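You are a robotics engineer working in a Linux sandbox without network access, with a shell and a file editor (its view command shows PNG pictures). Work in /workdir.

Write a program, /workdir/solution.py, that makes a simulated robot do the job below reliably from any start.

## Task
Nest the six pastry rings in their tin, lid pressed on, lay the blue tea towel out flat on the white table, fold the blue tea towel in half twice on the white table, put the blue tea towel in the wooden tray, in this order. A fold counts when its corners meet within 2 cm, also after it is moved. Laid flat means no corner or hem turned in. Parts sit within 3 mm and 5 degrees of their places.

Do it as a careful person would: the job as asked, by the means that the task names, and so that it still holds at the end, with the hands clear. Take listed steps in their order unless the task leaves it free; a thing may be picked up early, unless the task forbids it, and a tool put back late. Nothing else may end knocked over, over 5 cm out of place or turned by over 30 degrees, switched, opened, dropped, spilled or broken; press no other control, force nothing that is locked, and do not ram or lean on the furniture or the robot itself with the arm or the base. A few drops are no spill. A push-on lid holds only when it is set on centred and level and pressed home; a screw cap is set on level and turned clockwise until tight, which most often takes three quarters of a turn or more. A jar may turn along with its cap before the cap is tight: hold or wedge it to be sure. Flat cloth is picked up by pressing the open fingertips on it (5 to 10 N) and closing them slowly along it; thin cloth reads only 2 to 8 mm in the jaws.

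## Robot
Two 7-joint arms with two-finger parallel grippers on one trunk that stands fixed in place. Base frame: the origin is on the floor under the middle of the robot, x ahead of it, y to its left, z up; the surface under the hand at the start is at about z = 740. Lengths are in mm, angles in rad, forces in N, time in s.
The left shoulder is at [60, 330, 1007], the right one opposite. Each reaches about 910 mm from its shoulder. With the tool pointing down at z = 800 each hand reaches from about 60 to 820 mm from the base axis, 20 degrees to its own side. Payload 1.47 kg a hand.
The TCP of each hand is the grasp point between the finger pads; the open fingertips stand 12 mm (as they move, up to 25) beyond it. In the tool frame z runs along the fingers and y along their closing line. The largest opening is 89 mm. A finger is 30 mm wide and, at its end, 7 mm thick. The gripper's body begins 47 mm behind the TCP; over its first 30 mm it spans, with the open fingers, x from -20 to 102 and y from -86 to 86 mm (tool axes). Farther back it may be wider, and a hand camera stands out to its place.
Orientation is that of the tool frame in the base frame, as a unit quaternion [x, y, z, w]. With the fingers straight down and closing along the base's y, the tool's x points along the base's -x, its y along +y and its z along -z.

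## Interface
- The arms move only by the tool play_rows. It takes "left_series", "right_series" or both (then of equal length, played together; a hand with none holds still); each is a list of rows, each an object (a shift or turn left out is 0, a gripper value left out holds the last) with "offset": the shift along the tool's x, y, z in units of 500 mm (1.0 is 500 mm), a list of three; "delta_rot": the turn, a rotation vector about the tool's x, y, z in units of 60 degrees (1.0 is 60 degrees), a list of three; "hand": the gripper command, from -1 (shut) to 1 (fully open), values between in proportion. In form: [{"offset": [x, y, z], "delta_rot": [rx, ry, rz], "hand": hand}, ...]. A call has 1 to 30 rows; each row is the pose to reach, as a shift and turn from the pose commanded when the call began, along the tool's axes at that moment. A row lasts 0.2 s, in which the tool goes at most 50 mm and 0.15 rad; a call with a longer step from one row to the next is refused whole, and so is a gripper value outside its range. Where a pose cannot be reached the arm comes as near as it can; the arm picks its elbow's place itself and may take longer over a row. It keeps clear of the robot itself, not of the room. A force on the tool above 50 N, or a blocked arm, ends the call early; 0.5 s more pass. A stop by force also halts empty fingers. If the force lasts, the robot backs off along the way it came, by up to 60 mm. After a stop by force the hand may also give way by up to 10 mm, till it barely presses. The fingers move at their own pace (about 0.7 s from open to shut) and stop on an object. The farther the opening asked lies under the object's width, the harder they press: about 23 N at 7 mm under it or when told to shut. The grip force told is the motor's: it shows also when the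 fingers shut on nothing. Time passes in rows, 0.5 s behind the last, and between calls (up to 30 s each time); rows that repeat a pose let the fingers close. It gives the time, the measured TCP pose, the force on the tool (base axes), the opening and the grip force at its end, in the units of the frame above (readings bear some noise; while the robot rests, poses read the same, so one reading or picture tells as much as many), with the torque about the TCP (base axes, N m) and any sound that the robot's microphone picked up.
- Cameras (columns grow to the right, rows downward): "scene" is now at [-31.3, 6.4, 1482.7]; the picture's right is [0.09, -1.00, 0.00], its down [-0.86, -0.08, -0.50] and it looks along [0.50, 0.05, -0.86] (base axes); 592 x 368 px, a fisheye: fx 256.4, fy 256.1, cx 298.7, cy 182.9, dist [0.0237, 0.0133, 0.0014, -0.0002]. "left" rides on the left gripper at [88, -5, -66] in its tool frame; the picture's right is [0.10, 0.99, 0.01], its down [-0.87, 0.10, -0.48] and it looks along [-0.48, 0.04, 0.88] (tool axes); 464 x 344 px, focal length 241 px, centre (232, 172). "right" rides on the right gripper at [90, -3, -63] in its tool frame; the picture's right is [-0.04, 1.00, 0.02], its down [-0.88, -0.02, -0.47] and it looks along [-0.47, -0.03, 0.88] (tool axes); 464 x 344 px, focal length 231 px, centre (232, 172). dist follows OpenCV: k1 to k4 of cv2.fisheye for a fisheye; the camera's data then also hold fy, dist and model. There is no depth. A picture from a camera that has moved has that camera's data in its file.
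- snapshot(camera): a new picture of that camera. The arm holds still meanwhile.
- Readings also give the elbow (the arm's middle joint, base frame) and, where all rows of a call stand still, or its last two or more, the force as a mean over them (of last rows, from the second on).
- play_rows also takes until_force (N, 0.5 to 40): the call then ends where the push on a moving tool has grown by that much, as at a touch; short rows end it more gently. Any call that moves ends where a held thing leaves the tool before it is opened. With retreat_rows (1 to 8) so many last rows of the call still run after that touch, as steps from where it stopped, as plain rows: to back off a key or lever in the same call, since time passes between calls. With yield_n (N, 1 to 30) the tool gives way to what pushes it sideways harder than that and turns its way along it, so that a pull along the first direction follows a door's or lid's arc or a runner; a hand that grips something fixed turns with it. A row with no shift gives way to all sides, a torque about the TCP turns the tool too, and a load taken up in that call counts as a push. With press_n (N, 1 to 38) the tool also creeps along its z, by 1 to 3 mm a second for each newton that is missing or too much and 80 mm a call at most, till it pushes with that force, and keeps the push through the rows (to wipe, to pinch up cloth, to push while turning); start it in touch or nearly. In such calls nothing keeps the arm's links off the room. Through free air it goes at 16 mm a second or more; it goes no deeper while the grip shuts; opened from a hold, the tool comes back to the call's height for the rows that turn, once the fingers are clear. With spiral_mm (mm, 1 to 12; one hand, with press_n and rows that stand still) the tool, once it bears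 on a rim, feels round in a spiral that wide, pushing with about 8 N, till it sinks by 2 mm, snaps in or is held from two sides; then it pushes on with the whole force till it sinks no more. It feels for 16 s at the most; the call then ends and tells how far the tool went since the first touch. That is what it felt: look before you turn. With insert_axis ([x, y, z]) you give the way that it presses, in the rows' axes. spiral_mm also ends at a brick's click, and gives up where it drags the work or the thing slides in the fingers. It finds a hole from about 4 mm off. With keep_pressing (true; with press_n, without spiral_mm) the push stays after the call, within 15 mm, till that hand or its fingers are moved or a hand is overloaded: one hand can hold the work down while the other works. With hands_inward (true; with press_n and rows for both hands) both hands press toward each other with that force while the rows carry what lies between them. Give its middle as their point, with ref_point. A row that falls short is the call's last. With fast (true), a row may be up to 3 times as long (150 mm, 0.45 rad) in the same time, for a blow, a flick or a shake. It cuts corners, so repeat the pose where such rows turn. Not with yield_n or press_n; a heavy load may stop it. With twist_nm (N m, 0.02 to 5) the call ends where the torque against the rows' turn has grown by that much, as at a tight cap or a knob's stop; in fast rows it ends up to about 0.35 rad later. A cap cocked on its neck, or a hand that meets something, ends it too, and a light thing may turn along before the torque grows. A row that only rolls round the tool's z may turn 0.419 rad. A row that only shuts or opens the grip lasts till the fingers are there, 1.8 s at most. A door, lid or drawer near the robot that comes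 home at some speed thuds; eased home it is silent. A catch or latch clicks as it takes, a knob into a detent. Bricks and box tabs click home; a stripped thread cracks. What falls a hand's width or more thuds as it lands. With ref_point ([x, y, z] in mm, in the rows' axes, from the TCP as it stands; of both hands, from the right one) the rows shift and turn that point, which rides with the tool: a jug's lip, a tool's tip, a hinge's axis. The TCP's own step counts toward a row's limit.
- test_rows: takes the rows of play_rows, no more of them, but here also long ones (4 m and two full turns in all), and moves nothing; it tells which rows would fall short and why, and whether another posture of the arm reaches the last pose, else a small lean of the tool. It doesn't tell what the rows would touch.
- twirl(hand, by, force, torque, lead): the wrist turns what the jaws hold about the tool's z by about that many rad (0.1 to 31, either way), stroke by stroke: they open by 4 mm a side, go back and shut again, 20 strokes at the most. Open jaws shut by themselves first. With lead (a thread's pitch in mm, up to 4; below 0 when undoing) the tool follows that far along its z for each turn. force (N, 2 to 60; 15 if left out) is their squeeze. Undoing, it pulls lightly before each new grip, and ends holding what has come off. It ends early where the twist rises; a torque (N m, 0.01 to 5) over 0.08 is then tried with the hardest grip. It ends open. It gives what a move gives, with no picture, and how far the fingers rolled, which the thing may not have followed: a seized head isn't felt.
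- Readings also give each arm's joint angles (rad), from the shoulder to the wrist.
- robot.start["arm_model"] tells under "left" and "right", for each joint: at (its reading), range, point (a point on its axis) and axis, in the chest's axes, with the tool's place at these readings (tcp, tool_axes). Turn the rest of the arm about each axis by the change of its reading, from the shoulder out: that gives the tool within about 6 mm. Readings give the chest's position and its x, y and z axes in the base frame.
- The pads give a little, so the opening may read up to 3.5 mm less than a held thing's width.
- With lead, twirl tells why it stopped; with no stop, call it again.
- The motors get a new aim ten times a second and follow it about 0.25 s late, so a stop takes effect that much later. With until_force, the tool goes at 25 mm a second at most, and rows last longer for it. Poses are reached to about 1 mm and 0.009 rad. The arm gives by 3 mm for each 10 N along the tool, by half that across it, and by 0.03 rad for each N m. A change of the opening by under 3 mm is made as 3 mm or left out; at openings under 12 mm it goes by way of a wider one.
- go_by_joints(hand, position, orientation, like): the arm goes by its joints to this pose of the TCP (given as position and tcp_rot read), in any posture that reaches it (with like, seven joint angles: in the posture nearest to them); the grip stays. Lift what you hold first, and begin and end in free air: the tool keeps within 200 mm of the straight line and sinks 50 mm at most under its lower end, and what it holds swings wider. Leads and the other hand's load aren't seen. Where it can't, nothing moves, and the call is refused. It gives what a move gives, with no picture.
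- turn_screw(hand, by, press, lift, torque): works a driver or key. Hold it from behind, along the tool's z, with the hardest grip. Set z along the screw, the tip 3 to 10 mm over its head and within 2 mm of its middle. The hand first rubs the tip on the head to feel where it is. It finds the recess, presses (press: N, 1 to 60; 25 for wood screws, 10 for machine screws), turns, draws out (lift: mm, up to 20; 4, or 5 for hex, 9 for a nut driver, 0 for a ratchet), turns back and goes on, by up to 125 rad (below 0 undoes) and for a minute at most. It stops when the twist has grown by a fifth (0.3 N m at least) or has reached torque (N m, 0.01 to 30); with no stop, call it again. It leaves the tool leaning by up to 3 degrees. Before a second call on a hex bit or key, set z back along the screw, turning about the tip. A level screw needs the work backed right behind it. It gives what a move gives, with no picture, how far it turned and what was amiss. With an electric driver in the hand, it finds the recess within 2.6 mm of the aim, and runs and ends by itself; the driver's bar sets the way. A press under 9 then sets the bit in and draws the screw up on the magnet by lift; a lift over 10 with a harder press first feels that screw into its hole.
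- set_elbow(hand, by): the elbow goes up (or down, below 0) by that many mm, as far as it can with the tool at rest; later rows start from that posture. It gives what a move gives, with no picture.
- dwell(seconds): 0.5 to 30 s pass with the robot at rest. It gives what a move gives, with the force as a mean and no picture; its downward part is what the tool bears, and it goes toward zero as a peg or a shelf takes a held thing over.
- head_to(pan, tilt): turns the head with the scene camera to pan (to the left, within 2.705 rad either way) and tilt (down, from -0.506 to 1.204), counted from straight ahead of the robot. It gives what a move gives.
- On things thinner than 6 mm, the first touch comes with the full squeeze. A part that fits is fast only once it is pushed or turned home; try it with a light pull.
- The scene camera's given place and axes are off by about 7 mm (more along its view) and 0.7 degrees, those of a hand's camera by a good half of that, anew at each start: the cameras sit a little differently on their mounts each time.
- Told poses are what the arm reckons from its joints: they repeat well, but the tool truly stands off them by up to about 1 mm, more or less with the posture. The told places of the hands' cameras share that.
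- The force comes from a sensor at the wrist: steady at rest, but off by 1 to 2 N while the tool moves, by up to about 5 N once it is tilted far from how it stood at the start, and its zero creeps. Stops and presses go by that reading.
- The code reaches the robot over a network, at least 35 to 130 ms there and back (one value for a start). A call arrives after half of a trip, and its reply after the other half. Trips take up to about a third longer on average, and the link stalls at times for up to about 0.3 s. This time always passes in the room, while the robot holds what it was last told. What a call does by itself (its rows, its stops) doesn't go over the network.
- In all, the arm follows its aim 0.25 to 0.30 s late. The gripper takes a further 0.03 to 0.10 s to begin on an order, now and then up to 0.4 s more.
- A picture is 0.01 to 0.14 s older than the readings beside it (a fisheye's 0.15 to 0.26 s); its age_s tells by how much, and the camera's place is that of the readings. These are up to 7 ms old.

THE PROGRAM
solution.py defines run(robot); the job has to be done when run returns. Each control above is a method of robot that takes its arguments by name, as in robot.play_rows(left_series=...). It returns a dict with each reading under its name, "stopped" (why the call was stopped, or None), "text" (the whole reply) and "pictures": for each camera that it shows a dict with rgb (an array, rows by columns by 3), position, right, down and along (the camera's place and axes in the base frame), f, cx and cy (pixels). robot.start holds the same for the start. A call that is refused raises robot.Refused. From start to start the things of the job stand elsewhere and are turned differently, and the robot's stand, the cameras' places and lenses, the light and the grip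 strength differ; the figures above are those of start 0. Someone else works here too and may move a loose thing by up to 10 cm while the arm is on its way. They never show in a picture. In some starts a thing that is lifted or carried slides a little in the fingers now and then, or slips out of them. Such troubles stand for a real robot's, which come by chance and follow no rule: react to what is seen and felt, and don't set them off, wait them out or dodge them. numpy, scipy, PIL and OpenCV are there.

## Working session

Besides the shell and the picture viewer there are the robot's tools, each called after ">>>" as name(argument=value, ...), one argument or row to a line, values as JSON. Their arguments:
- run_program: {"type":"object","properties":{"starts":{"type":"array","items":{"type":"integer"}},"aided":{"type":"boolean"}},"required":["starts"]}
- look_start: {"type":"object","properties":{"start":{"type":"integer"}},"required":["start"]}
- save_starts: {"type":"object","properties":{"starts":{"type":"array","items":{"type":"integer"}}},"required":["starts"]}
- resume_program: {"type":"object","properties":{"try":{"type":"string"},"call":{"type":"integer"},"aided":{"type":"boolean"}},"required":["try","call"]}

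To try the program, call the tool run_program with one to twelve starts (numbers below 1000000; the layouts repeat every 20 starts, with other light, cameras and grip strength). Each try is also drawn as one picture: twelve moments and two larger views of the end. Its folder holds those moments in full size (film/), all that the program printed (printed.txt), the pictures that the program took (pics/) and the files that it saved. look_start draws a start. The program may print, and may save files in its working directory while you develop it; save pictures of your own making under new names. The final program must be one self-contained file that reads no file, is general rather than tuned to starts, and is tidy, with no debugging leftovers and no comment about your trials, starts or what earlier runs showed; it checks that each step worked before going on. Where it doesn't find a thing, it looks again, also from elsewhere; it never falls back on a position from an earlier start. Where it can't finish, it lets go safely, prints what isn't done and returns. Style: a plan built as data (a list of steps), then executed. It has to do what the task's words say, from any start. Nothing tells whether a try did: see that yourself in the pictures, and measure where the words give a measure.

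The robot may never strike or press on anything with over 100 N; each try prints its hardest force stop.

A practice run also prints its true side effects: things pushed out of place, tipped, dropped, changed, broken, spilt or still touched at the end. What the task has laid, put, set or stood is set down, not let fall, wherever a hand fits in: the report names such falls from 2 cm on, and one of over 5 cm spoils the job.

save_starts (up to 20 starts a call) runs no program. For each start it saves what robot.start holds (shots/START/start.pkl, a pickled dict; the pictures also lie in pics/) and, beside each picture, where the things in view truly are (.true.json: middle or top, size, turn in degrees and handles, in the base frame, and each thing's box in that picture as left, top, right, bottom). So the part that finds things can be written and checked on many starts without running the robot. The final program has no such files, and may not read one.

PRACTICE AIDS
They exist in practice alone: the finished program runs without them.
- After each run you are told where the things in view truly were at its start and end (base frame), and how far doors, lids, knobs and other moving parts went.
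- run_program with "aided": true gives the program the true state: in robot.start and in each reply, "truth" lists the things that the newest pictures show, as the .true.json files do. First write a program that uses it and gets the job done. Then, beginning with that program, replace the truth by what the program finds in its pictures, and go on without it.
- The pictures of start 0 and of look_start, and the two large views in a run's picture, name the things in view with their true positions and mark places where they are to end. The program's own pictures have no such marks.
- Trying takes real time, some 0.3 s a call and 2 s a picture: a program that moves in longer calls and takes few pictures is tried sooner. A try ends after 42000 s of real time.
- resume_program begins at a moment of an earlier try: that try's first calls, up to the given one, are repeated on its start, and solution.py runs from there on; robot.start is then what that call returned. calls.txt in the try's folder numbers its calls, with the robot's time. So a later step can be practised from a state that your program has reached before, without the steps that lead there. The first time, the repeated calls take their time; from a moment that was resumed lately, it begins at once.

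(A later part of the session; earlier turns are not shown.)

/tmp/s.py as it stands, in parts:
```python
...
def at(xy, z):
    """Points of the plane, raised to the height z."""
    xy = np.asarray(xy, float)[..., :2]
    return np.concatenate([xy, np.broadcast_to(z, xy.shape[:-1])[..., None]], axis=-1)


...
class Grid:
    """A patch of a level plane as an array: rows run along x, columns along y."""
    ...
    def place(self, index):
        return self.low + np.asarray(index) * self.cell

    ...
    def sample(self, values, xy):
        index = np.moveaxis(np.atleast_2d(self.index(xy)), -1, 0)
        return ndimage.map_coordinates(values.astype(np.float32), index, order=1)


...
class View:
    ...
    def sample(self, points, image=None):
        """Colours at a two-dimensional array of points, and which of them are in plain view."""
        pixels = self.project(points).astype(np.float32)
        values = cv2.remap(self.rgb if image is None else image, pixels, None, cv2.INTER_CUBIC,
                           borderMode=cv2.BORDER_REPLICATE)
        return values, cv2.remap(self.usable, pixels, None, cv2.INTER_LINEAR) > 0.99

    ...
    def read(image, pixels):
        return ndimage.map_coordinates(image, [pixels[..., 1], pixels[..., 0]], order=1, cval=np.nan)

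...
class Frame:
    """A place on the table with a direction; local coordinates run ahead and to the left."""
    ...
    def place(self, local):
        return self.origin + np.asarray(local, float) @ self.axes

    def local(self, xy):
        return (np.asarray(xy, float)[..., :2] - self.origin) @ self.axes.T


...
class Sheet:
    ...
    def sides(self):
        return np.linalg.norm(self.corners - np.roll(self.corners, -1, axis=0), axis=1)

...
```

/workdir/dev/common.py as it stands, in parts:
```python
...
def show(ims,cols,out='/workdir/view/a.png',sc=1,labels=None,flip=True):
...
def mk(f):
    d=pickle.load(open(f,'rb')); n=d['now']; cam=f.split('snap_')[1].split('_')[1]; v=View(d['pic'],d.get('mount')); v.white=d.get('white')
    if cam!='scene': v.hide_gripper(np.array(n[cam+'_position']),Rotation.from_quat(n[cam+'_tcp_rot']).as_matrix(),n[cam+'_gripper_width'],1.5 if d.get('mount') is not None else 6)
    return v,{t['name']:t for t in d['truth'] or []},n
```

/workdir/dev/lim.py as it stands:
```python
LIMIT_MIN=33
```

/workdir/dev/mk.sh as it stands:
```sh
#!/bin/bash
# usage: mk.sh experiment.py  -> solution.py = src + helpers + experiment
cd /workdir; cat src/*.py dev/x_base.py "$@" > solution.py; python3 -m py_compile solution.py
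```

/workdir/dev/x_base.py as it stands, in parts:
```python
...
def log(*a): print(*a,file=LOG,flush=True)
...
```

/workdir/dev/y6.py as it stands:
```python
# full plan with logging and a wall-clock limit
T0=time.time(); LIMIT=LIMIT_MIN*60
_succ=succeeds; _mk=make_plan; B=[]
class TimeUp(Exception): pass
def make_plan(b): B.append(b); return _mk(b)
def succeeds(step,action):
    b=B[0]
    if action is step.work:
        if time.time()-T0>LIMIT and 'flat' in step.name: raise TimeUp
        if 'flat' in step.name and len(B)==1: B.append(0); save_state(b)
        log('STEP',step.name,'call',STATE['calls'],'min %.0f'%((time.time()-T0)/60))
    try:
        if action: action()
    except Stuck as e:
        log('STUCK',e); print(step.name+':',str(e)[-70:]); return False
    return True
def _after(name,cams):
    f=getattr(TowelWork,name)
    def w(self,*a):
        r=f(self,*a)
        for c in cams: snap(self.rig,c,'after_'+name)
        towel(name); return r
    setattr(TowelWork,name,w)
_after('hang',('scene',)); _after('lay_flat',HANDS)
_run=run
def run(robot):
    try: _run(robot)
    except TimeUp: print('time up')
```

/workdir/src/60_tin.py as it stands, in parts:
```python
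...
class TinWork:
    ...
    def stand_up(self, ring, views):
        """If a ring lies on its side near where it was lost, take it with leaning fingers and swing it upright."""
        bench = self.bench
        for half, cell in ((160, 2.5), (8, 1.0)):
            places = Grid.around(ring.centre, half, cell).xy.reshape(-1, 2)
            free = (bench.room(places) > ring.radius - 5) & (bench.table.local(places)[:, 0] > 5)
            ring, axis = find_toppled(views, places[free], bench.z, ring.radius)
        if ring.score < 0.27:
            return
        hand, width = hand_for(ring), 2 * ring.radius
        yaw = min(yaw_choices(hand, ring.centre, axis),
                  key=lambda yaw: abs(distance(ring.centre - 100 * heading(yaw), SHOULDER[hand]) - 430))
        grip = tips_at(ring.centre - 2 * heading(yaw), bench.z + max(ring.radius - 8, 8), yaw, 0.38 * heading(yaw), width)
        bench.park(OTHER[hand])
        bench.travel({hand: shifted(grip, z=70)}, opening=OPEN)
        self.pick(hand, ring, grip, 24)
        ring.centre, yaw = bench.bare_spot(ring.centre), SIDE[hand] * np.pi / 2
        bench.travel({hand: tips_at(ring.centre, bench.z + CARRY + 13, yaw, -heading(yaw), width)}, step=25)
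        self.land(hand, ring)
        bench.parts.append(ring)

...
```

>>> resume_program(
  try="051_start1",
  call=120,
  aided=true,
)

```text
start 1: the program ran to its end; ended at 290 s after 81 calls; force stops 0; side effects: none; picture: runs/081_start1/film.png
truly, at the start (base frame, mm): smallest pastry ring middle [216.0, -105.0, 762.0], turned 157.0 degrees; very small pastry ring middle [342.0, 108.0, 762.0], turned 133.0 degrees; small pastry ring middle [484.0, 111.0, 762.0], turned -119.0 degrees; medium pastry ring middle [306.0, -34.0, 762.0], turned 166.0 degrees; large pastry ring middle [354.0, 206.0, 762.0], turned -99.0 degrees; largest pastry ring middle [328.0, -202.0, 762.0], turned -94.0 degrees; tin lid middle [383.0, 297.0, 761.0], turned -33.0 degrees; blue tea towel middle [469.0, -25.0, 771.0], its own corners [[562.0, 70.0, 749.0], [576.0, -19.0, 748.0], [366.0, -115.0, 748.0], [527.0, 20.0, 790.0]], 18% lying open; white table top [580.0, 320.0, 747.0], turned -94.0 degrees; linen tray top [425.0, -375.0, 753.0], turned -96.0 degrees; ring tin middle [486.0, 218.0, 766.0], turned -150.0 degrees; wooden tray middle [425.0, -375.0, 762.0], turned -96.0 degrees; green t-shirt middle [484.0, 508.0, 775.0], its own corners (two of the hem, then the upper outer ends) [[531.0, 447.0, 749.0], [446.0, 490.0, 748.0], [551.0, 562.0, 748.0], [532.0, 521.0, 783.0]], the middle of its top edge [522.0, 530.0, 776.0], 22% lying open
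truly, at the end (base frame, mm): smallest pastry ring middle [487.0, 218.0, 766.0], turned -101.0 degrees; very small pastry ring middle [487.0, 220.0, 766.0], turned 135.0 degrees; small pastry ring middle [487.0, 218.0, 766.0], turned -89.0 degrees; medium pastry ring middle [488.0, 219.0, 766.0], turned 167.0 degrees; large pastry ring middle [487.0, 220.0, 766.0], turned -99.0 degrees; largest pastry ring middle [487.0, 220.0, 766.0], turned -135.0 degrees; tin lid middle [383.0, 297.0, 761.0], turned -33.0 degrees; blue tea towel middle [469.0, -25.0, 771.0], its own corners [[562.0, 70.0, 749.0], [576.0, -19.0, 748.0], [366.0, -115.0, 748.0], [527.0, 20.0, 790.0]], 18% lying open; white table top [580.0, 320.0, 747.0], turned -94.0 degrees; linen tray top [425.0, -375.0, 753.0], turned -96.0 degrees; ring tin middle [487.0, 218.0, 766.0], turned -149.0 degrees; green t-shirt middle [484.0, 508.0, 775.0], its own corners (two of the hem, then the upper outer ends) [[531.0, 447.0, 749.0], [446.0, 490.0, 748.0], [551.0, 562.0, 748.0], [532.0, 521.0, 783.0]], the middle of its top edge [522.0, 530.0, 776.0], 22% lying open; wooden tray middle [425.0, -375.0, 762.0], turned -96.0 degrees
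[('smallest pastry ring', [318.0, -37.0, 762.0], 0), ('very small pastry ring', [487.0, 220.0, 766.0], 0), ('small pastry ring', [487.0, 218.0, 766.0], 0)]
```

>>> resume_program(
  try="075_start63",
  call=456,
  aided=true,
)

```text
start 63: the program ran to its end; ended at 750 s after 90 calls; force stops 0; side effects: none; picture: runs/082_start63/film.png
truly, at the start (base frame, mm): smallest pastry ring middle [644.0, 36.0, 753.0], turned -161.0 degrees; very small pastry ring middle [348.0, 234.0, 753.0], turned -179.0 degrees; small pastry ring middle [403.0, 197.0, 753.0], turned -147.0 degrees; medium pastry ring middle [417.0, -45.0, 753.0], turned 40.0 degrees; large pastry ring middle [375.0, -262.0, 753.0], turned 9.0 degrees; largest pastry ring middle [452.0, -274.0, 753.0], turned -81.0 degrees; tin lid middle [428.0, 104.0, 752.0], turned -98.0 degrees; blue tea towel middle [574.0, -76.0, 761.0], its own corners [[654.0, 28.0, 739.0], [672.0, -65.0, 751.0], [457.0, -170.0, 739.0], [617.0, -34.0, 784.0]], 20% lying open; white table top [621.0, 264.0, 738.0], turned -85.0 degrees; linen tray top [575.0, -458.0, 744.0], turned -86.0 degrees; ring tin middle [527.0, 166.0, 757.0], turned -84.0 degrees; green t-shirt middle [497.0, 435.0, 766.0], its own corners (two of the hem, then the upper outer ends) [[553.0, 381.0, 740.0], [462.0, 411.0, 739.0], [555.0, 499.0, 739.0], [542.0, 455.0, 775.0]], the middle of its top edge [531.0, 463.0, 767.0], 22% lying open; wooden tray middle [575.0, -458.0, 753.0], turned -86.0 degrees
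truly, at the end (base frame, mm): smallest pastry ring middle [644.0, 36.0, 753.0], turned -161.0 degrees; very small pastry ring middle [541.0, 192.0, 757.0], turned 135.0 degrees; small pastry ring middle [541.0, 191.0, 757.0], turned -149.0 degrees; medium pastry ring middle [542.0, 190.0, 757.0], turned 45.0 degrees; large pastry ring middle [542.0, 192.0, 757.0], turned -1.0 degrees; largest pastry ring middle [541.0, 191.0, 757.0], turned -122.0 degrees; tin lid middle [428.0, 104.0, 752.0], turned -98.0 degrees; blue tea towel middle [574.0, -76.0, 761.0], its own corners [[654.0, 28.0, 739.0], [672.0, -65.0, 751.0], [457.0, -170.0, 739.0], [617.0, -34.0, 784.0]], 20% lying open; white table top [621.0, 264.0, 738.0], turned -85.0 degrees; linen tray top [575.0, -458.0, 744.0], turned -86.0 degrees; ring tin middle [541.0, 191.0, 757.0], turned -86.0 degrees; green t-shirt middle [497.0, 435.0, 766.0], its own corners (two of the hem, then the upper outer ends) [[553.0, 381.0, 740.0], [462.0, 411.0, 739.0], [555.0, 499.0, 739.0], [542.0, 455.0, 775.0]], the middle of its top edge [531.0, 463.0, 767.0], 22% lying open
[('smallest pastry ring', [644.0, 36.0, 753.0], 0), ('very small pastry ring', [360.0, 212.0, 753.0], 180), ('small pastry ring', [541.0, 191.0, 757.0], 0)]
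```

```bash
cd /workdir && for d in 081_start1 082_start63; do grep -A16 -m1 "find_toppled" runs/$d/log.txt | cut -c1-210; done; echo; grep -n -E "^STUCK|^< (centre_ring|measure_nested)" runs/075_start51/log.txt | cut -c1-175 | sed -E 's/\(Part\(.*r34 [0-9.]+\),//' ; grep -B12 -m1 "^STUCK" runs/075_start50/log.txt | cut -c1-200
```

```text
< find_toppled ((., ., ., ., ., ., ., ., ., ., ., .), array(12773, 2), 747.94, 10.50) -> (Part([342.5, -60.0] r10 0.27), 2.95) 
< find_toppled ((., ., ., ., ., ., ., ., ., ., ., .), array(289, 2), 747.94, 10.50) -> (Part([341.5, -63.0] r10 0.28), 2.95) 
  #57 play 14  t=252 real 8.0    ('r', [247.5, -480.1, 1080.4], [-0.2, -0.3, -0.1], 88.9)
  #58 play 18  t=256 real 3.7    ('l', [330.7, -61.2, 849.5], [-0.6, -0.5, 0.1], 88.9)
  #59 play 3  t=257 real 1.0    ('l', [330.2, -61.0, 804.1], [-0.3, -0.1, -0.2], 45.2)
  #60 play 5 {'until_force': 6} t=259 real 1.3    ('l', [330.5, -60.6, 778.7], [-0.5, -0.2, -0.2], 45.2)
  #61 play 1  t=260 real 1.4    ('l', [330.4, -60.6, 778.7], [-0.4, -0.3, 0.1], 20.9)
  #62 play 3  t=262 real 2.3    ('l', [330.7, -60.1, 824.2], [-0.3, 0.2, 0.0], 20.9)
< pick (., left, Part([341.5, -63.0] r10 0.28), [330.5, -60.8, 779.1, -0.2, 0.4, -0.1], 24) -> None 
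  #63 play 21  t=266 real 8.2    ('l', [320.8, -23.7, 819.3], [-0.4, 0.0, -0.2], 20.9)
  #64 snap 32 left
  #65 play 12 {'until_force': 3} t=269 real 4.4 l changed by as much as was asked; the commanded pose now lies on the    ('l', [320.3, -24.4, 782.0], [-0.9, 0.2, 0.7], 20.9)
  #66 play 1  t=270 real 1.1    ('l', [320.3, -23.1, 782.1], [-0.7, -0.4, -0.1], 33.8)
  #67 play 2  t=271 real 0.8    ('l', [320.1, -23.5, 841.8], [-0.8, -0.1, -0.1], 33.8)
< land (., left, Part([320.0, -45.0] r10 0.28)) -> None 
  #68 snap 33 left
< stand_up (., Part([380.0, -20.0] r10 1.00), (., ., ., ., ., ., ., ., ., ., ., .)) -> None 
< find_toppled ((., ., ., ., ., ., ., ., ., ., ., .), array(9134, 2), 738.14, 14.30) -> (Part([307.0, 216.5] r14 0.37), 0.39) 
< find_toppled ((., ., ., ., ., ., ., ., ., ., ., .), array(289, 2), 738.14, 14.30) -> (Part([307.0, 215.5] r14 0.40), 0.39) 
  #62 play 15  t=701 real 7.0    ('r', [249.6, -479.4, 1079.5], [0.4, 0.5, 0.0], 88.8)
  #63 play 19  t=706 real 2.7    ('l', [317.3, 219.6, 837.4], [0.2, -0.3, -0.3], 88.8)
  #64 play 3  t=707 real 0.8    ('l', [317.4, 220.0, 792.3], [0.1, 0.1, 0.0], 52.8)
  #65 play 5 {'until_force': 6} t=708 real 1.0    ('l', [317.7, 220.2, 767.7], [0.1, 0.2, -0.4], 52.8)
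  #66 play 1  t=709 real 1.1    ('l', [317.6, 220.3, 767.7], [0.1, 0.4, -0.2], 28.8)
  #67 play 3  t=710 real 1.7    ('l', [317.6, 219.5, 813.1], [0.5, -0.1, -0.6], 28.8)
< pick (., left, Part([307.0, 215.5] r14 0.40), [317.3, 219.8, 769.1, 3.5, -0.4, -0.1], 24) -> None 
  #68 play 23  t=716 real 6.5    ('l', [359.8, 220.6, 807.3], [0.3, -0.1, -0.4], 28.8)
  #69 snap 34 left
  #70 play 12 {'until_force': 3} t=719 real 3.1 l changed by as much as was asked; the commanded pose now lies on the    ('l', [360.3, 220.6, 768.9], [0.6, 0.2, -0.2], 28.4)
  #71 play 1  t=720 real 0.7    ('l', [360.4, 220.6, 768.8], [0.6, 0.2, -0.2], 41.6)
  #72 play 2  t=722 real 1.1    ('l', [361.1, 220.9, 829.4], [0.1, 0.4, -0.2], 41.6)
< land (., left, Part([360.0, 200.0] r14 0.40)) -> None 
  #73 snap 35 left
< stand_up (., Part([347.0, 234.0] r14 1.00), (., ., ., ., ., ., ., ., ., ., ., .)) -> None 

49:< measure_nested (., 29.50) -> False  [0.0, 0.0])TRUE tin [513. 174.] 
68:< measure_nested (., 29.50) -> True  [-0.9, -1.2])TRUE tin [513. 174.] largest[-2  0  0]/0
89:< measure_nested (., 25.70) -> True  [-0.8, -1.6])TRUE tin [513. 174.] large p[-1 -1  0]/0 largest[-2  0  0]/0
93:< centre_ring (., 25.70, 0.60) -> None 
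98:< measure_nested (., 25.70) -> True  [-0.5, -0.9])TRUE tin [513. 174.] large p[-1  0  0]/0 largest[-2  0  0]/0
119:< measure_nested (., 21.90) -> True  [0.3, -0.8])TRUE tin [513. 174.] medium [0 0 0]/0 large p[-1  0  0]/0 largest[-2  0  0]/0
140:< measure_nested (., 18.10) -> True  [0.4, 0.7])TRUE tin [513. 174.] small p[0 1 0]/0 medium [0 0 0]/0 large p[-1  0  0]/0 largest[-2  0  0]
161:< measure_nested (., 14.30) -> True  [-1.0, -0.2])TRUE tin [513. 174.] very sm[-1  1  0]/0 small p[0 1 0]/0 medium [0 0 0]/0 large p[-1  0  
184:< measure_nested (., 10.50) -> True  [-1.3, -2.1])TRUE tin [513. 174.] smalles[-2 -2  0]/0 very sm[-1  1  0]/0 small p[0 1 0]/0 medium [0 0 
188:< centre_ring (., 10.50, 0.60) -> None 
193:< measure_nested (., 10.50) -> True  [-0.4, -1.7])TRUE tin [513. 174.] smalles[-1 -1  0]/0 very sm[-1  1  0]/0 small p[0 1 0]/0 medium [0 0 
197:< centre_ring (., 10.50, 1.10) -> None 
202:< measure_nested (., 10.50) -> True  [0.6, -1.8])TRUE tin [513. 174.] smalles[ 0 -1  0]/0 very sm[-1  1  0]/0 small p[0 1 0]/0 medium [0 0 0
206:< centre_ring (., 10.50, 1.60) -> None 
211:< measure_nested (., 10.50) -> True  [-1.5, -1.3])TRUE tin [513. 174.] smalles[-2 -1  0]/0 very sm[-1  1  0]/0 small p[0 1 0]/0 medium [0 0 
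215:< centre_ring (., 10.50, 1.00) -> None 
216:STUCK the ring stays off centre
314:STUCK a part was not found
371:< measure_nested (., 10.50) -> True  [-0.5, -0.8])TRUE tin [513. 174.] smalles[-1  0  0]/0 very sm[-1  1  0]/0 small p[0 1 0]/0 medium [0 0 
376:< measure_nested (., 10.50) -> True  [-0.6, -0.9])TRUE tin [513. 174.] smalles[-1  0  0]/0 very sm[-1  1  0]/0 small p[0 1 0]/0 medium [0 0 
485:STUCK the towel's far corners do not lie open
605:STUCK the towel's far corners do not lie open
781:STUCK the towel's far corners do not lie open
< pick (., left, Part([415.8, 12.6] r37 1.68)) -> None 
  #171 play 7  t=271 real 1.9    ('l', [552.5, 77.6, 837.2], [-0.4, 0.0, 0.1], 21.6)
  #172 snap 44 left
< fetch (., 37.00) -> Part([552.5, 77.6] r37 1.68) (Part([552.0, 27.2] r34 1.41), [1.5, 0.0])TRUE tin [552.  29.] smalles[2 0 0]/0 very sm[0 0 0]/0 small p[ 0 -1  0]/0 medium [0 0 0]/0 large p[-1  0  
  #173 play 3  t=272 real 1.1    ('l', [551.8, 27.9, 837.0], [-0.4, 0.1, 0.0], 20.8)
  #174 play 6 {'until_force': 4} t=274 real 3.1 l changed by as much as was asked; the commanded pose now lies on the    ('l', [552.7, 27.4, 826.8], [-0.6, 0.0, 0.9], 20.8)
  #175 play 1  t=275 real 1.6    ('l', [552.0, 27.3, 837.0], [-0.6, 0.0, 0.0], 20.8)
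  #176 play 7  t=277 real 2.7    ('l', [449.8, 109.5, 837.9], [-0.5, -0.2, 0.2], 20.8)
  #177 play 12 {'until_force': 3} t=280 real 3.6 l changed by as much as was asked; the commanded pose now lies on the    ('l', [449.3, 109.4, 795.1], [-0.6, 0.4, 1.4], 20.8)
  #178 play 1  t=281 real 0.9    ('l', [449.2, 109.4, 795.1], [-0.4, 0.1, 0.6], 34.4)
  #179 play 2  t=282 real 0.7    ('l', [449.4, 109.6, 854.9], [-0.7, -0.4, 0.5], 34.4)
< set_down (., left, Part([449.8, 109.5] r37 1.68)) -> None 
STUCK a part did not go into its place
```

```bash
cd /workdir && sed -i 's/if ring.score < 0.27:/if ring.score < 0.22:/' src/60_tin.py && echo "LIMIT_MIN=42" > dev/lim.py && bash dev/mk.sh dev/y_base.py dev/lim.py dev/y6.py && rm -rf src_bak083 && cp -r src src_bak083
```

```text
(no output)
```

>>> run_program(
  starts=[64,66,69,70,74,76,79,81],
  aided=true,
)

```text
start 64: the program ran to its end; ended at 1154 s after 602 calls; force stops 0; side effects: none; picture: runs/083_start64/film.png
truly, at the start (base frame, mm): smallest pastry ring middle [433.0, 131.0, 754.0], turned 57.0 degrees; very small pastry ring middle [453.0, 231.0, 754.0], turned -110.0 degrees; small pastry ring middle [384.0, -211.0, 754.0], turned -138.0 degrees; medium pastry ring middle [517.0, 230.0, 754.0], turned -77.0 degrees; large pastry ring middle [420.0, 67.0, 754.0], turned 156.0 degrees; largest pastry ring middle [406.0, 329.0, 754.0], turned -69.0 degrees; tin lid middle [409.0, -110.0, 753.0], turned -90.0 degrees; blue tea towel middle [626.0, -13.0, 764.0], its own corners [[722.0, 89.0, 755.0], [734.0, 17.0, 740.0], [530.0, -90.0, 740.0], [664.0, -1.0, 782.0]], 18% lying open; white table top [688.0, 357.0, 739.0], turned -90.0 degrees; linen tray top [621.0, -318.0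, 745.0], turned -83.0 degrees; ring tin middle [588.0, 267.0, 758.0], turned -73.0 degrees; wooden tray middle [621.0, -318.0, 754.0], turned -83.0 degrees; green t-shirt middle [579.0, 538.0, 767.0], its own corners (two of the hem, then the upper outer ends) [[630.0, 480.0, 740.0], [542.0, 517.0, 740.0], [643.0, 597.0, 740.0], [626.0, 554.0, 775.0]], the middle of its top edge [616.0, 563.0, 768.0], 22% lying open
truly, at the end (base frame, mm): tin lid middle [588.0, 267.0, 783.0], turned -90.0 degrees; blue tea towel middle [632.0, 91.0, 753.0], its own corners [[471.0, 89.0, 742.0], [612.0, 202.0, 750.0], [729.0, -69.0, 749.0], [588.0, -76.0, 740.0]], 36% lying open; white table top [688.0, 357.0, 739.0], turned -90.0 degrees; linen tray top [621.0, -318.0, 745.0], turned -83.0 degrees; ring tin middle [588.0, 267.0, 758.0], turned -73.0 degrees; wooden tray middle [621.0, -318.0, 754.0], turned -83.0 degrees
nest the largest ring: a part was not in the grip
put the towel in the tray: the towel does not lie folded in the tray
fold the towel in half again: the towel does not lie squarely folded
fold the towel in half: the towel does not lie squarely folded
lay the towel out flat: the towel does not lie flat
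lay the towel out flat: the towel's lowest corner did not come to lie in the open
fold the towel in half again: the towel's end did not come to lie on the table
fold the towel in half: the towel does not lie squarely folded
lay the towel out flat: the towel does not lie flat
time up

start 66: the program ran to its end; ended at 1338 s after 694 calls; force stops 0; side effects: none; picture: runs/083_start66/film.png
truly, at the start (base frame, mm): smallest pastry ring middle [514.0, 11.0, 746.0], turned -112.0 degrees; very small pastry ring middle [350.0, -40.0, 746.0], turned 173.0 degrees; small pastry ring middle [498.0, 70.0, 746.0], turned 92.0 degrees; medium pastry ring middle [409.0, -85.0, 746.0], turned -74.0 degrees; large pastry ring middle [422.0, 224.0, 746.0], turned 102.0 degrees; largest pastry ring middle [460.0, -293.0, 746.0], turned -87.0 degrees; tin lid middle [395.0, -221.0, 745.0], turned 124.0 degrees; blue tea towel middle [559.0, -82.0, 749.0], its own corners [[662.0, 38.0, 738.0], [672.0, -48.0, 742.0], [463.0, -189.0, 732.0], [492.0, -92.0, 757.0]], 23% lying open; white table top [652.0, 254.0, 731.0], turned -87.0 degrees; linen tray top [564.0, -463.0, 737.0], turned -83.0 degrees; ring tin middle [575.0, 147.0, 750.0], turned -67.0 degrees; green t-shirt middle [533.0, 428.0, 759.0], its own corners (two of the hem, then the upper outer ends) [[587.0, 373.0, 733.0], [497.0, 405.0, 732.0], [593.0, 491.0, 732.0], [579.0, 447.0, 767.0]], the middle of its top edge [568.0, 455.0, 760.0], 22% lying open; wooden tray middle [564.0, -463.0, 746.0], turned -83.0 degrees
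truly, at the end (base frame, mm): tin lid middle [578.0, 147.0, 775.0], turned 124.0 degrees; blue tea towel middle [648.0, -50.0, 745.0], its own corners [[605.0, -224.0, 732.0], [715.0, -193.0, 745.0], [686.0, 12.0, 732.0], [537.0, 4.0, 732.0]], 33% lying open; white table top [652.0, 254.0, 731.0], turned -87.0 degrees; linen tray top [563.0, -463.0, 737.0], turned -83.0 degrees; ring tin middle [578.0, 147.0, 750.0], turned -66.0 degrees; wooden tray middle [563.0, -463.0, 746.0], turned -83.0 degrees
nest the large ring: a part was not in the grip
lay the towel out flat: the towel's far corners do not lie open
put the towel in the tray: the towel does not lie folded in the tray
fold the towel in half again: the towel does not lie squarely folded
fold the towel in half: the towel does not lie squarely folded
lay the towel out flat: the towel does not lie flat
fold the towel in half again: the towel's end did not come to lie on the table
fold the towel in half: the towel does not lie squarely folded
lay the towel out flat: the towel does not lie flat
time up

start 69: the program ran to its end; ended at 979 s after 517 calls; force stops 0; side effects: none; picture: runs/083_start69/film.png
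truly, at the start (base frame, mm): smallest pastry ring middle [337.0, 9.0, 751.0], turned -108.0 degrees; very small pastry ring middle [308.0, -231.0, 751.0], turned -6.0 degrees; small pastry ring middle [524.0, 19.0, 751.0], turned -84.0 degrees; medium pastry ring middle [271.0, -142.0, 751.0], turned -9.0 degrees; large pastry ring middle [277.0, -283.0, 751.0], turned -93.0 degrees; largest pastry ring middle [338.0, 66.0, 751.0], turned -173.0 degrees; tin lid middle [361.0, 195.0, 750.0], turned 58.0 degrees; blue tea towel middle [527.0, -137.0, 763.0], its own corners [[640.0, -86.0, 738.0], [617.0, -177.0, 737.0], [383.0, -193.0, 737.0], [574.0, -164.0, 751.0]], 16% lying open; white table top [617.0, 237.0, 736.0], turned -95.0 degrees; linen tray top [482.0, -432.0, 742.0], turned -97.0 degrees; ring tin middle [498.0, 151.0, 755.0], turned -58.0 degrees; wooden tray middle [482.0, -432.0, 751.0], turned -97.0 degrees; green t-shirt middle [523.0, 426.0, 764.0], its own corners (two of the hem, then the upper outer ends) [[570.0, 364.0, 737.0], [485.0, 408.0, 737.0], [591.0, 480.0, 737.0], [571.0, 439.0, 772.0]], the middle of its top edge [562.0, 448.0, 765.0], 22% lying open
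truly, at the end (base frame, mm): tin lid middle [501.0, 152.0, 780.0], turned 58.0 degrees; blue tea towel middle [500.0, -77.0, 737.0], its own corners [[708.0, -273.0, 745.0], [721.0, 25.0, 741.0], [289.0, 122.0, 744.0], [245.0, -205.0, 747.0]], 99% lying open; white table top [617.0, 237.0, 736.0], turned -95.0 degrees; linen tray top [482.0, -432.0, 742.0], turned -97.0 degrees; wooden tray middle [482.0, -432.0, 751.0], turned -97.0 degrees; green t-shirt middle [523.0, 426.0, 764.0], its own corners (two of the hem, then the upper outer ends) [[570.0, 364.0, 737.0], [485.0, 408.0, 737.0], [591.0, 480.0, 737.0], [571.0, 439.0, 772.0]], the middle of its top edge [562.0, 448.0, 765.0], 22% lying open
put the towel in the tray: the towel does not lie folded in the tray
fold the towel in half again: the towel does not lie squarely folded
fold the towel in half: the towel does not lie squarely folded
lay the towel out flat: the towel does not lie flat
lay the towel out flat: the towel does not lie flat
time up

start 70: the program ran to its end; ended at 1097 s after 571 calls; force stops 1, the hardest at 63 N; side effects: none; picture: runs/083_start70/film.png
truly, at the start (base frame, mm): smallest pastry ring middle [294.0, -119.0, 760.0], turned -157.0 degrees; very small pastry ring middle [364.0, -86.0, 760.0], turned 152.0 degrees; small pastry ring middle [524.0, 116.0, 760.0], turned -133.0 degrees; medium pastry ring middle [355.0, -296.0, 760.0], turned -104.0 degrees; large pastry ring middle [273.0, -365.0, 760.0], turned -139.0 degrees; largest pastry ring middle [357.0, -389.0, 760.0], turned -74.0 degrees; tin lid middle [416.0, 15.0, 759.0], turned 115.0 degrees; blue tea towel middle [555.0, -281.0, 767.0], its own corners [[648.0, -175.0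, 746.0], [645.0, -254.0, 773.0], [447.0, -386.0, 749.0], [611.0, -255.0, 783.0]], 19% lying open; white table top [651.0, 106.0, 745.0], turned -97.0 degrees; linen tray top [411.0, -588.0, 751.0], turned -100.0 degrees; wooden tray middle [411.0, -588.0, 760.0], turned -100.0 degrees; ring tin middle [551.0, 29.0, 764.0], turned -68.0 degrees; green t-shirt middle [564.0, 298.0, 773.0], its own corners (two of the hem, then the upper outer ends) [[608.0, 234.0, 747.0], [525.0, 282.0, 746.0], [635.0, 349.0, 746.0], [613.0, 309.0, 782.0]], the middle of its top edge [604.0, 319.0, 774.0], 22% lying open
truly, at the end (base frame, mm): tin lid middle [554.0, 29.0, 789.0], turned 115.0 degrees; blue tea towel middle [405.0, -590.0, 760.0], its own corners [[505.0, -679.0, 754.0], [496.0, -690.0, 755.0], [502.0, -693.0, 752.0], [490.0, -667.0, 754.0]], 24% lying open; white table top [651.0, 106.0, 745.0], turned -97.0 degrees; linen tray top [411.0, -588.0, 751.0], turned -100.0 degrees; wooden tray middle [411.0, -588.0, 760.0], turned -100.0 degrees
nest the small ring: a part was not in the grip
fold the towel in half again: the towel does not lie squarely folded
fold the towel in half: the towel does not lie squarely folded
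lay the towel out flat: the towel does not lie flat
Done.

start 74: the program ran to its end; ended at 748 s after 417 calls; force stops 0; side effects: none; picture: runs/083_start74/film.png
truly, at the start (base frame, mm): smallest pastry ring middle [430.0, -17.0, 760.0], turned 21.0 degrees; very small pastry ring middle [426.0, 190.0, 760.0], turned 86.0 degrees; small pastry ring middle [419.0, 109.0, 760.0], turned -160.0 degrees; medium pastry ring middle [407.0, -128.0, 760.0], turned -91.0 degrees; large pastry ring middle [412.0, -200.0, 760.0], turned -109.0 degrees; largest pastry ring middle [437.0, -292.0, 760.0], turned -92.0 degrees; tin lid middle [532.0, 16.0, 759.0], turned -105.0 degrees; blue tea towel middle [631.0, -141.0, 770.0], its own corners [[736.0, -59.0, 746.0], [730.0, -157.0, 750.0], [519.0, -228.0, 746.0], [692.0, -119.0, 796.0]], 18% lying open; white table top [675.0, 237.0, 745.0], turned -92.0 degrees; linen tray top [567.0, -457.0, 751.0], turned -87.0 degrees; wooden tray middle [567.0, -457.0, 760.0], turned -87.0 degrees; ring tin middle [585.0, 148.0, 764.0], turned -60.0 degrees
truly, at the end (base frame, mm): tin lid middle [589.0, 148.0, 789.0], turned -111.0 degrees; blue tea towel middle [565.0, -434.0, 758.0], its own corners [[447.0, -374.0, 752.0], [441.0, -373.0, 755.0], [438.0, -371.0, 752.0], [450.0, -371.0, 752.0]], 25% lying open; white table top [675.0, 237.0, 745.0], turned -92.0 degrees; linen tray top [566.0, -456.0, 751.0], turned -87.0 degrees; green t-shirt middle [571.0, 420.0, 773.0], its own corners (two of the hem, then the upper outer ends) [[621.0, 361.0, 747.0], [533.0, 400.0, 746.0], [636.0, 477.0, 746.0], [618.0, 435.0, 782.0]], the middle of its top edge [608.0, 444.0, 774.0], 22% lying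 open
press the lid on: a part was not in the grip
Done.

start 76: the program ran to its end; ended at 640 s after 341 calls; force stops 0; side effects: none; picture: runs/083_start76/film.png
truly, at the start (base frame, mm): smallest pastry ring middle [455.0, 109.0, 749.0], turned -87.0 degrees; very small pastry ring middle [464.0, -8.0, 749.0], turned -138.0 degrees; small pastry ring middle [333.0, -242.0, 749.0], turned -170.0 degrees; medium pastry ring middle [396.0, -155.0, 749.0], turned -101.0 degrees; large pastry ring middle [338.0, -90.0, 749.0], turned -56.0 degrees; largest pastry ring middle [348.0, -342.0, 749.0], turned 113.0 degrees; tin lid middle [333.0, 230.0, 748.0], turned 126.0 degrees; blue tea towel middle [582.0, -134.0, 760.0], its own corners [[672.0, -34.0, 736.0], [681.0, -128.0, 735.0], [477.0, -227.0, 735.0], [640.0, -70.0, 796.0]], 18% lying open; white table top [607.0, 246.0, 734.0], turned -86.0 degrees; linen tray top [562.0, -446.0, 740.0], turned -83.0 degrees; ring tin middle [511.0, 152.0, 753.0], turned -35.0 degrees; wooden tray middle [562.0, -446.0, 749.0], turned -83.0 degrees; green t-shirt middle [486.0, 418.0, 762.0], its own corners (two of the hem, then the upper outer ends) [[541.0, 364.0, 736.0], [451.0, 395.0, 735.0], [545.0, 481.0, 735.0], [532.0, 438.0, 771.0]], the middle of its top edge [521.0, 445.0, 763.0], 22% lying open
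truly, at the end (base frame, mm): tin lid middle [514.0, 152.0, 778.0], turned 127.0 degrees; blue tea towel middle [558.0, -432.0, 747.0], its own corners [[431.0, -374.0, 744.0], [439.0, -380.0, 741.0], [444.0, -371.0, 741.0], [431.0, -372.0, 743.0]], 25% lying open; white table top [607.0, 246.0, 734.0], turned -86.0 degrees; linen tray top [562.0, -446.0, 740.0], turned -83.0 degrees; green t-shirt middle [486.0, 418.0, 762.0], its own corners (two of the hem, then the upper outer ends) [[541.0, 364.0, 736.0], [451.0, 395.0, 735.0], [545.0, 481.0, 735.0], [532.0, 438.0, 771.0]], the middle of its top edge [521.0, 445.0, 763.0], 22% lying open
Done.

start 79: the program ran to its end; ended at 1161 s after 605 calls; force stops 0; side effects: none; picture: runs/083_start79/film.png
truly, at the start (base frame, mm): smallest pastry ring middle [445.0, 167.0, 757.0], turned -77.0 degrees; very small pastry ring middle [397.0, 118.0, 757.0], turned -77.0 degrees; small pastry ring middle [331.0, 95.0, 757.0], turned 8.0 degrees; medium pastry ring middle [474.0, 14.0, 757.0], turned -108.0 degrees; large pastry ring middle [579.0, -223.0, 757.0], turned 108.0 degrees; largest pastry ring middle [376.0, -129.0, 757.0], turned 160.0 degrees; tin lid middle [444.0, 252.0, 756.0], turned -68.0 degrees; blue tea towel middle [544.0, -111.0, 766.0], its own corners [[624.0, -8.0, 743.0], [639.0, -102.0, 743.0], [429.0, -186.0, 743.0], [619.0, -77.0, 775.0]], 18% lying open; white table top [632.0, 275.0, 742.0], turned -88.0 degrees; linen tray top [485.0, -420.0, 748.0], turned -92.0 degrees; ring tin middle [526.0, 174.0, 761.0], turned -73.0 degrees; wooden tray middle [485.0, -420.0, 757.0], turned -92.0 degrees; green t-shirt middle [516.0, 452.0, 770.0], its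 own corners (two of the hem, then the upper outer ends) [[570.0, 396.0, 744.0], [480.0, 430.0, 743.0], [578.0, 513.0, 743.0], [563.0, 470.0, 779.0]], the middle of its top edge [552.0, 478.0, 771.0], 22% lying open
truly, at the end (base frame, mm): tin lid middle [528.0, 173.0, 786.0], turned -68.0 degrees; blue tea towel middle [480.0, -429.0, 755.0], its own corners [[597.0, -503.0, 756.0], [596.0, -487.0, 749.0], [586.0, -507.0, 749.0], [596.0, -503.0, 749.0]], 25% lying open; white table top [632.0, 275.0, 742.0], turned -88.0 degrees; linen tray top [485.0, -420.0, 748.0], turned -92.0 degrees; wooden tray middle [485.0, -420.0, 757.0], turned -92.0 degrees
put the towel in the tray: the towel does not lie folded in the tray
fold the towel in half again: the towel does not lie squarely folded
fold the towel in half: the towel does not lie squarely folded
lay the towel out flat: the towel does not lie flat
lay the towel out flat: e held thing left the tool; the commanded pose is now the measured one
put the towel in the tray: the towel does not lie folded in the tray
fold the towel in half again: the towel does not lie squarely folded
fold the towel in half: the towel does not lie squarely folded
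lay the towel out flat: the towel does not lie flat
time up

start 81: the program ran to its end; ended at 1220 s after 658 calls; force stops 0; side effects: none; picture: runs/083_start81/film.png
truly, at the start (base frame, mm): smallest pastry ring middle [216.0, -105.0, 757.0], turned 157.0 degrees; very small pastry ring middle [342.0, 108.0, 757.0], turned 133.0 degrees; small pastry ring middle [484.0, 111.0, 757.0], turned -119.0 degrees; medium pastry ring middle [306.0, -34.0, 757.0], turned 166.0 degrees; large pastry ring middle [354.0, 206.0, 757.0], turned -99.0 degrees; largest pastry ring middle [328.0, -202.0, 757.0], turned -94.0 degrees; tin lid middle [383.0, 297.0, 756.0], turned -33.0 degrees; blue tea towel middle [469.0, -25.0, 766.0], its own corners [[562.0, 70.0, 743.0], [576.0, -19.0, 743.0], [366.0, -115.0, 743.0], [527.0, 20.0, 785.0]], 18% lying open; white table top [580.0, 320.0, 742.0], turned -94.0 degrees; linen tray top [425.0, -375.0, 748.0], turned -96.0 degrees; green t-shirt middle [484.0, 508.0, 770.0], its own corners (two of the hem, then the upper outer ends) [[531.0, 447.0, 743.0], [446.0, 490.0, 743.0], [551.0, 562.0, 743.0], [532.0, 521.0, 778.0]], the middle of its top edge [522.0, 530.0, 771.0], 22% lying open; ring tin middle [486.0, 218.0, 761.0], turned -150.0 degrees; wooden tray middle [425.0, -375.0, 757.0], turned -96.0 degrees
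truly, at the end (base frame, mm): tin lid middle [489.0, 219.0, 786.0], turned -33.0 degrees; blue tea towel middle [408.0, -364.0, 761.0], its own corners [[523.0, -468.0, 749.0], [525.0, -470.0, 756.0], [495.0, -483.0, 762.0], [397.0, -220.0, 783.0]], 28% lying open; white table top [580.0, 320.0, 742.0], turned -94.0 degrees; linen tray top [425.0, -375.0, 748.0], turned -96.0 degrees; wooden tray middle [425.0, -375.0, 757.0], turned -96.0 degrees
put the towel in the tray: the towel does not lie folded in the tray
fold the towel in half again: the towel does not lie squarely folded
fold the towel in half: the towel does not lie squarely folded
lay the towel out flat: the towel does not lie flat
lay the towel out flat: the towel does not lie flat
put the towel in the tray: the towel does not lie folded in the tray
fold the towel in half again: the towel does not lie squarely folded
fold the towel in half: the towel does not lie squarely folded
lay the towel out flat: the towel does not lie flat
time up
```

```bash
cd /workdir && cat > dev/t36.py <<'E'
import re,ast,os
exec(open('/workdir/dev/common.py').read())
ims=[];lab=[]
def gap(c): return int(cdist(c,c).max())
for d in sys.argv[1:]:
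    L=open(d+'/log.txt').read().split('\n'); pre=edge=None; cl=''
    for i,l in enumerate(L):
        m=re.search(r'TOWEL (\[\[.*\]\])',l); c=np.array(ast.literal_eval(m.group(1))) if m else None
        if ' snap ' in l: sn=int(l.split()[2])
        if l.startswith('< sheet (., 2)'): pre=c
        if l.startswith('< slide_to_edge (., 2'): edge=c
        if l.startswith('< clasp'): cl=l.split('(')[-1]
        if l.startswith('< put_away'):
            j=next(j for j in range(i,len(L)) if ' snap ' in L[j]); n=int(L[j].split()[2]); v,T,_=mk(glob.glob(d+'/snap_%03d*'%n)[0]); t=T['linen tray']; tr=Frame(np.array(t['top'][:2]),np.radians(t['yaw']+90))
            c=np.array(T['blue tea towel']['own_corners']); s=re.search(r'sides(.*?\]) flaw([\d.]+)',L[j+1])
            print(d[5:],n,'call',L[j].split()[0],'gaps',gap(pre),gap(edge),gap(c),'grip',cl,np.c_[tr.local(c),c[:,2]-t['top'][2]].round().astype(int).tolist(),s.groups() if s else L[j+1][:50],'top',T['blue tea towel']['top_z']-t['top'][2])
            G=Grid((-165,-130),(165,130),1.0); ims.append(v.sample(at(tr.place(G.xy),t['top'][2]+5))[0]*1.3); lab.append('%s:%d g%d'%(d[14:],n,gap(c)))
show(ims,5,labels=lab)
E
python3 dev/t36.py runs/083_start*
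```

```text
083_start64 99 call #389 gaps 15 15 18 grip 88.50, 4.20) [[-115, 86, 7], [-104, 86, 1], [-100, 96, 4], [-116, 90, 7]] ('[233, 155, 236, 181]', '13.4') top 31.0
083_start66 134 call #493 gaps 21 21 16 grip 88.40, 4.10) [[-124, 86, 8], [-114, 76, 1], [-113, 86, 2], [-121, 85, 3]] ('[218, 138, 241, 185]', '14.4') top 47.0
083_start69 96 call #359 gaps 17 19 13 grip 88.40, 6.40) [[116, -82, 10], [112, -75, 1], [108, -81, 1], [117, -87, 1]] ('[241, 169, 235, 148]', '12.0') top 31.0
083_start70 147 call #569 gaps 30 29 28 grip 88.30, 4.30) [[108, -73, 3], [101, -86, 4], [108, -88, 1], [92, -64, 3]] ('[234, 172, 239, 149]', '12.0') top 40.0
083_start74 100 call #415 gaps 14 13 12 grip 88.70, 6.00) [[-115, 88, 1], [-120, 89, 4], [-123, 92, 1], [-111, 91, 1]] ('[235, 150, 248, 180]', '10.9') top 33.0
083_start76 89 call #340 gaps 16 16 13 grip 88.60, 4.70) [[-121, 87, 4], [-114, 80, 1], [-108, 89, 1], [-121, 89, 3]] ('[242, 170, 234, 177]', '8.1') top 30.0
083_start79 88 call #327 gaps 14 19 23 grip 89.00, 4.80) [[116, -79, 2], [96, -81, 2], [99, -79, 1], [118, -72, 2]] ('[214, 176, 224, 139]', '21.3') top 36.0
083_start79 159 call #586 gaps 23 21 22 grip 88.30, 4.80) [[115, -79, 8], [113, -63, 1], [104, -83, 1], [114, -79, 1]] ('[235, 170, 234, 146]', '10.2') top 29.0
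083_start81 92 call #340 gaps 16 18 12 grip 88.80, 5.20) [[115, -89, 8], [113, -82, 1], [107, -91, 2], [117, -92, 7]] ('[235, 176, 244, 151]', '14.3') top 28.0
083_start81 176 call #638 gaps 27 26 282 grip 88.80, 3.60) [[107, -82, 1], [109, -84, 8], [81, -100, 14], [-44, 151, 35]] ('[222, 253, 218, 243]', '82.7') top 51.0
```

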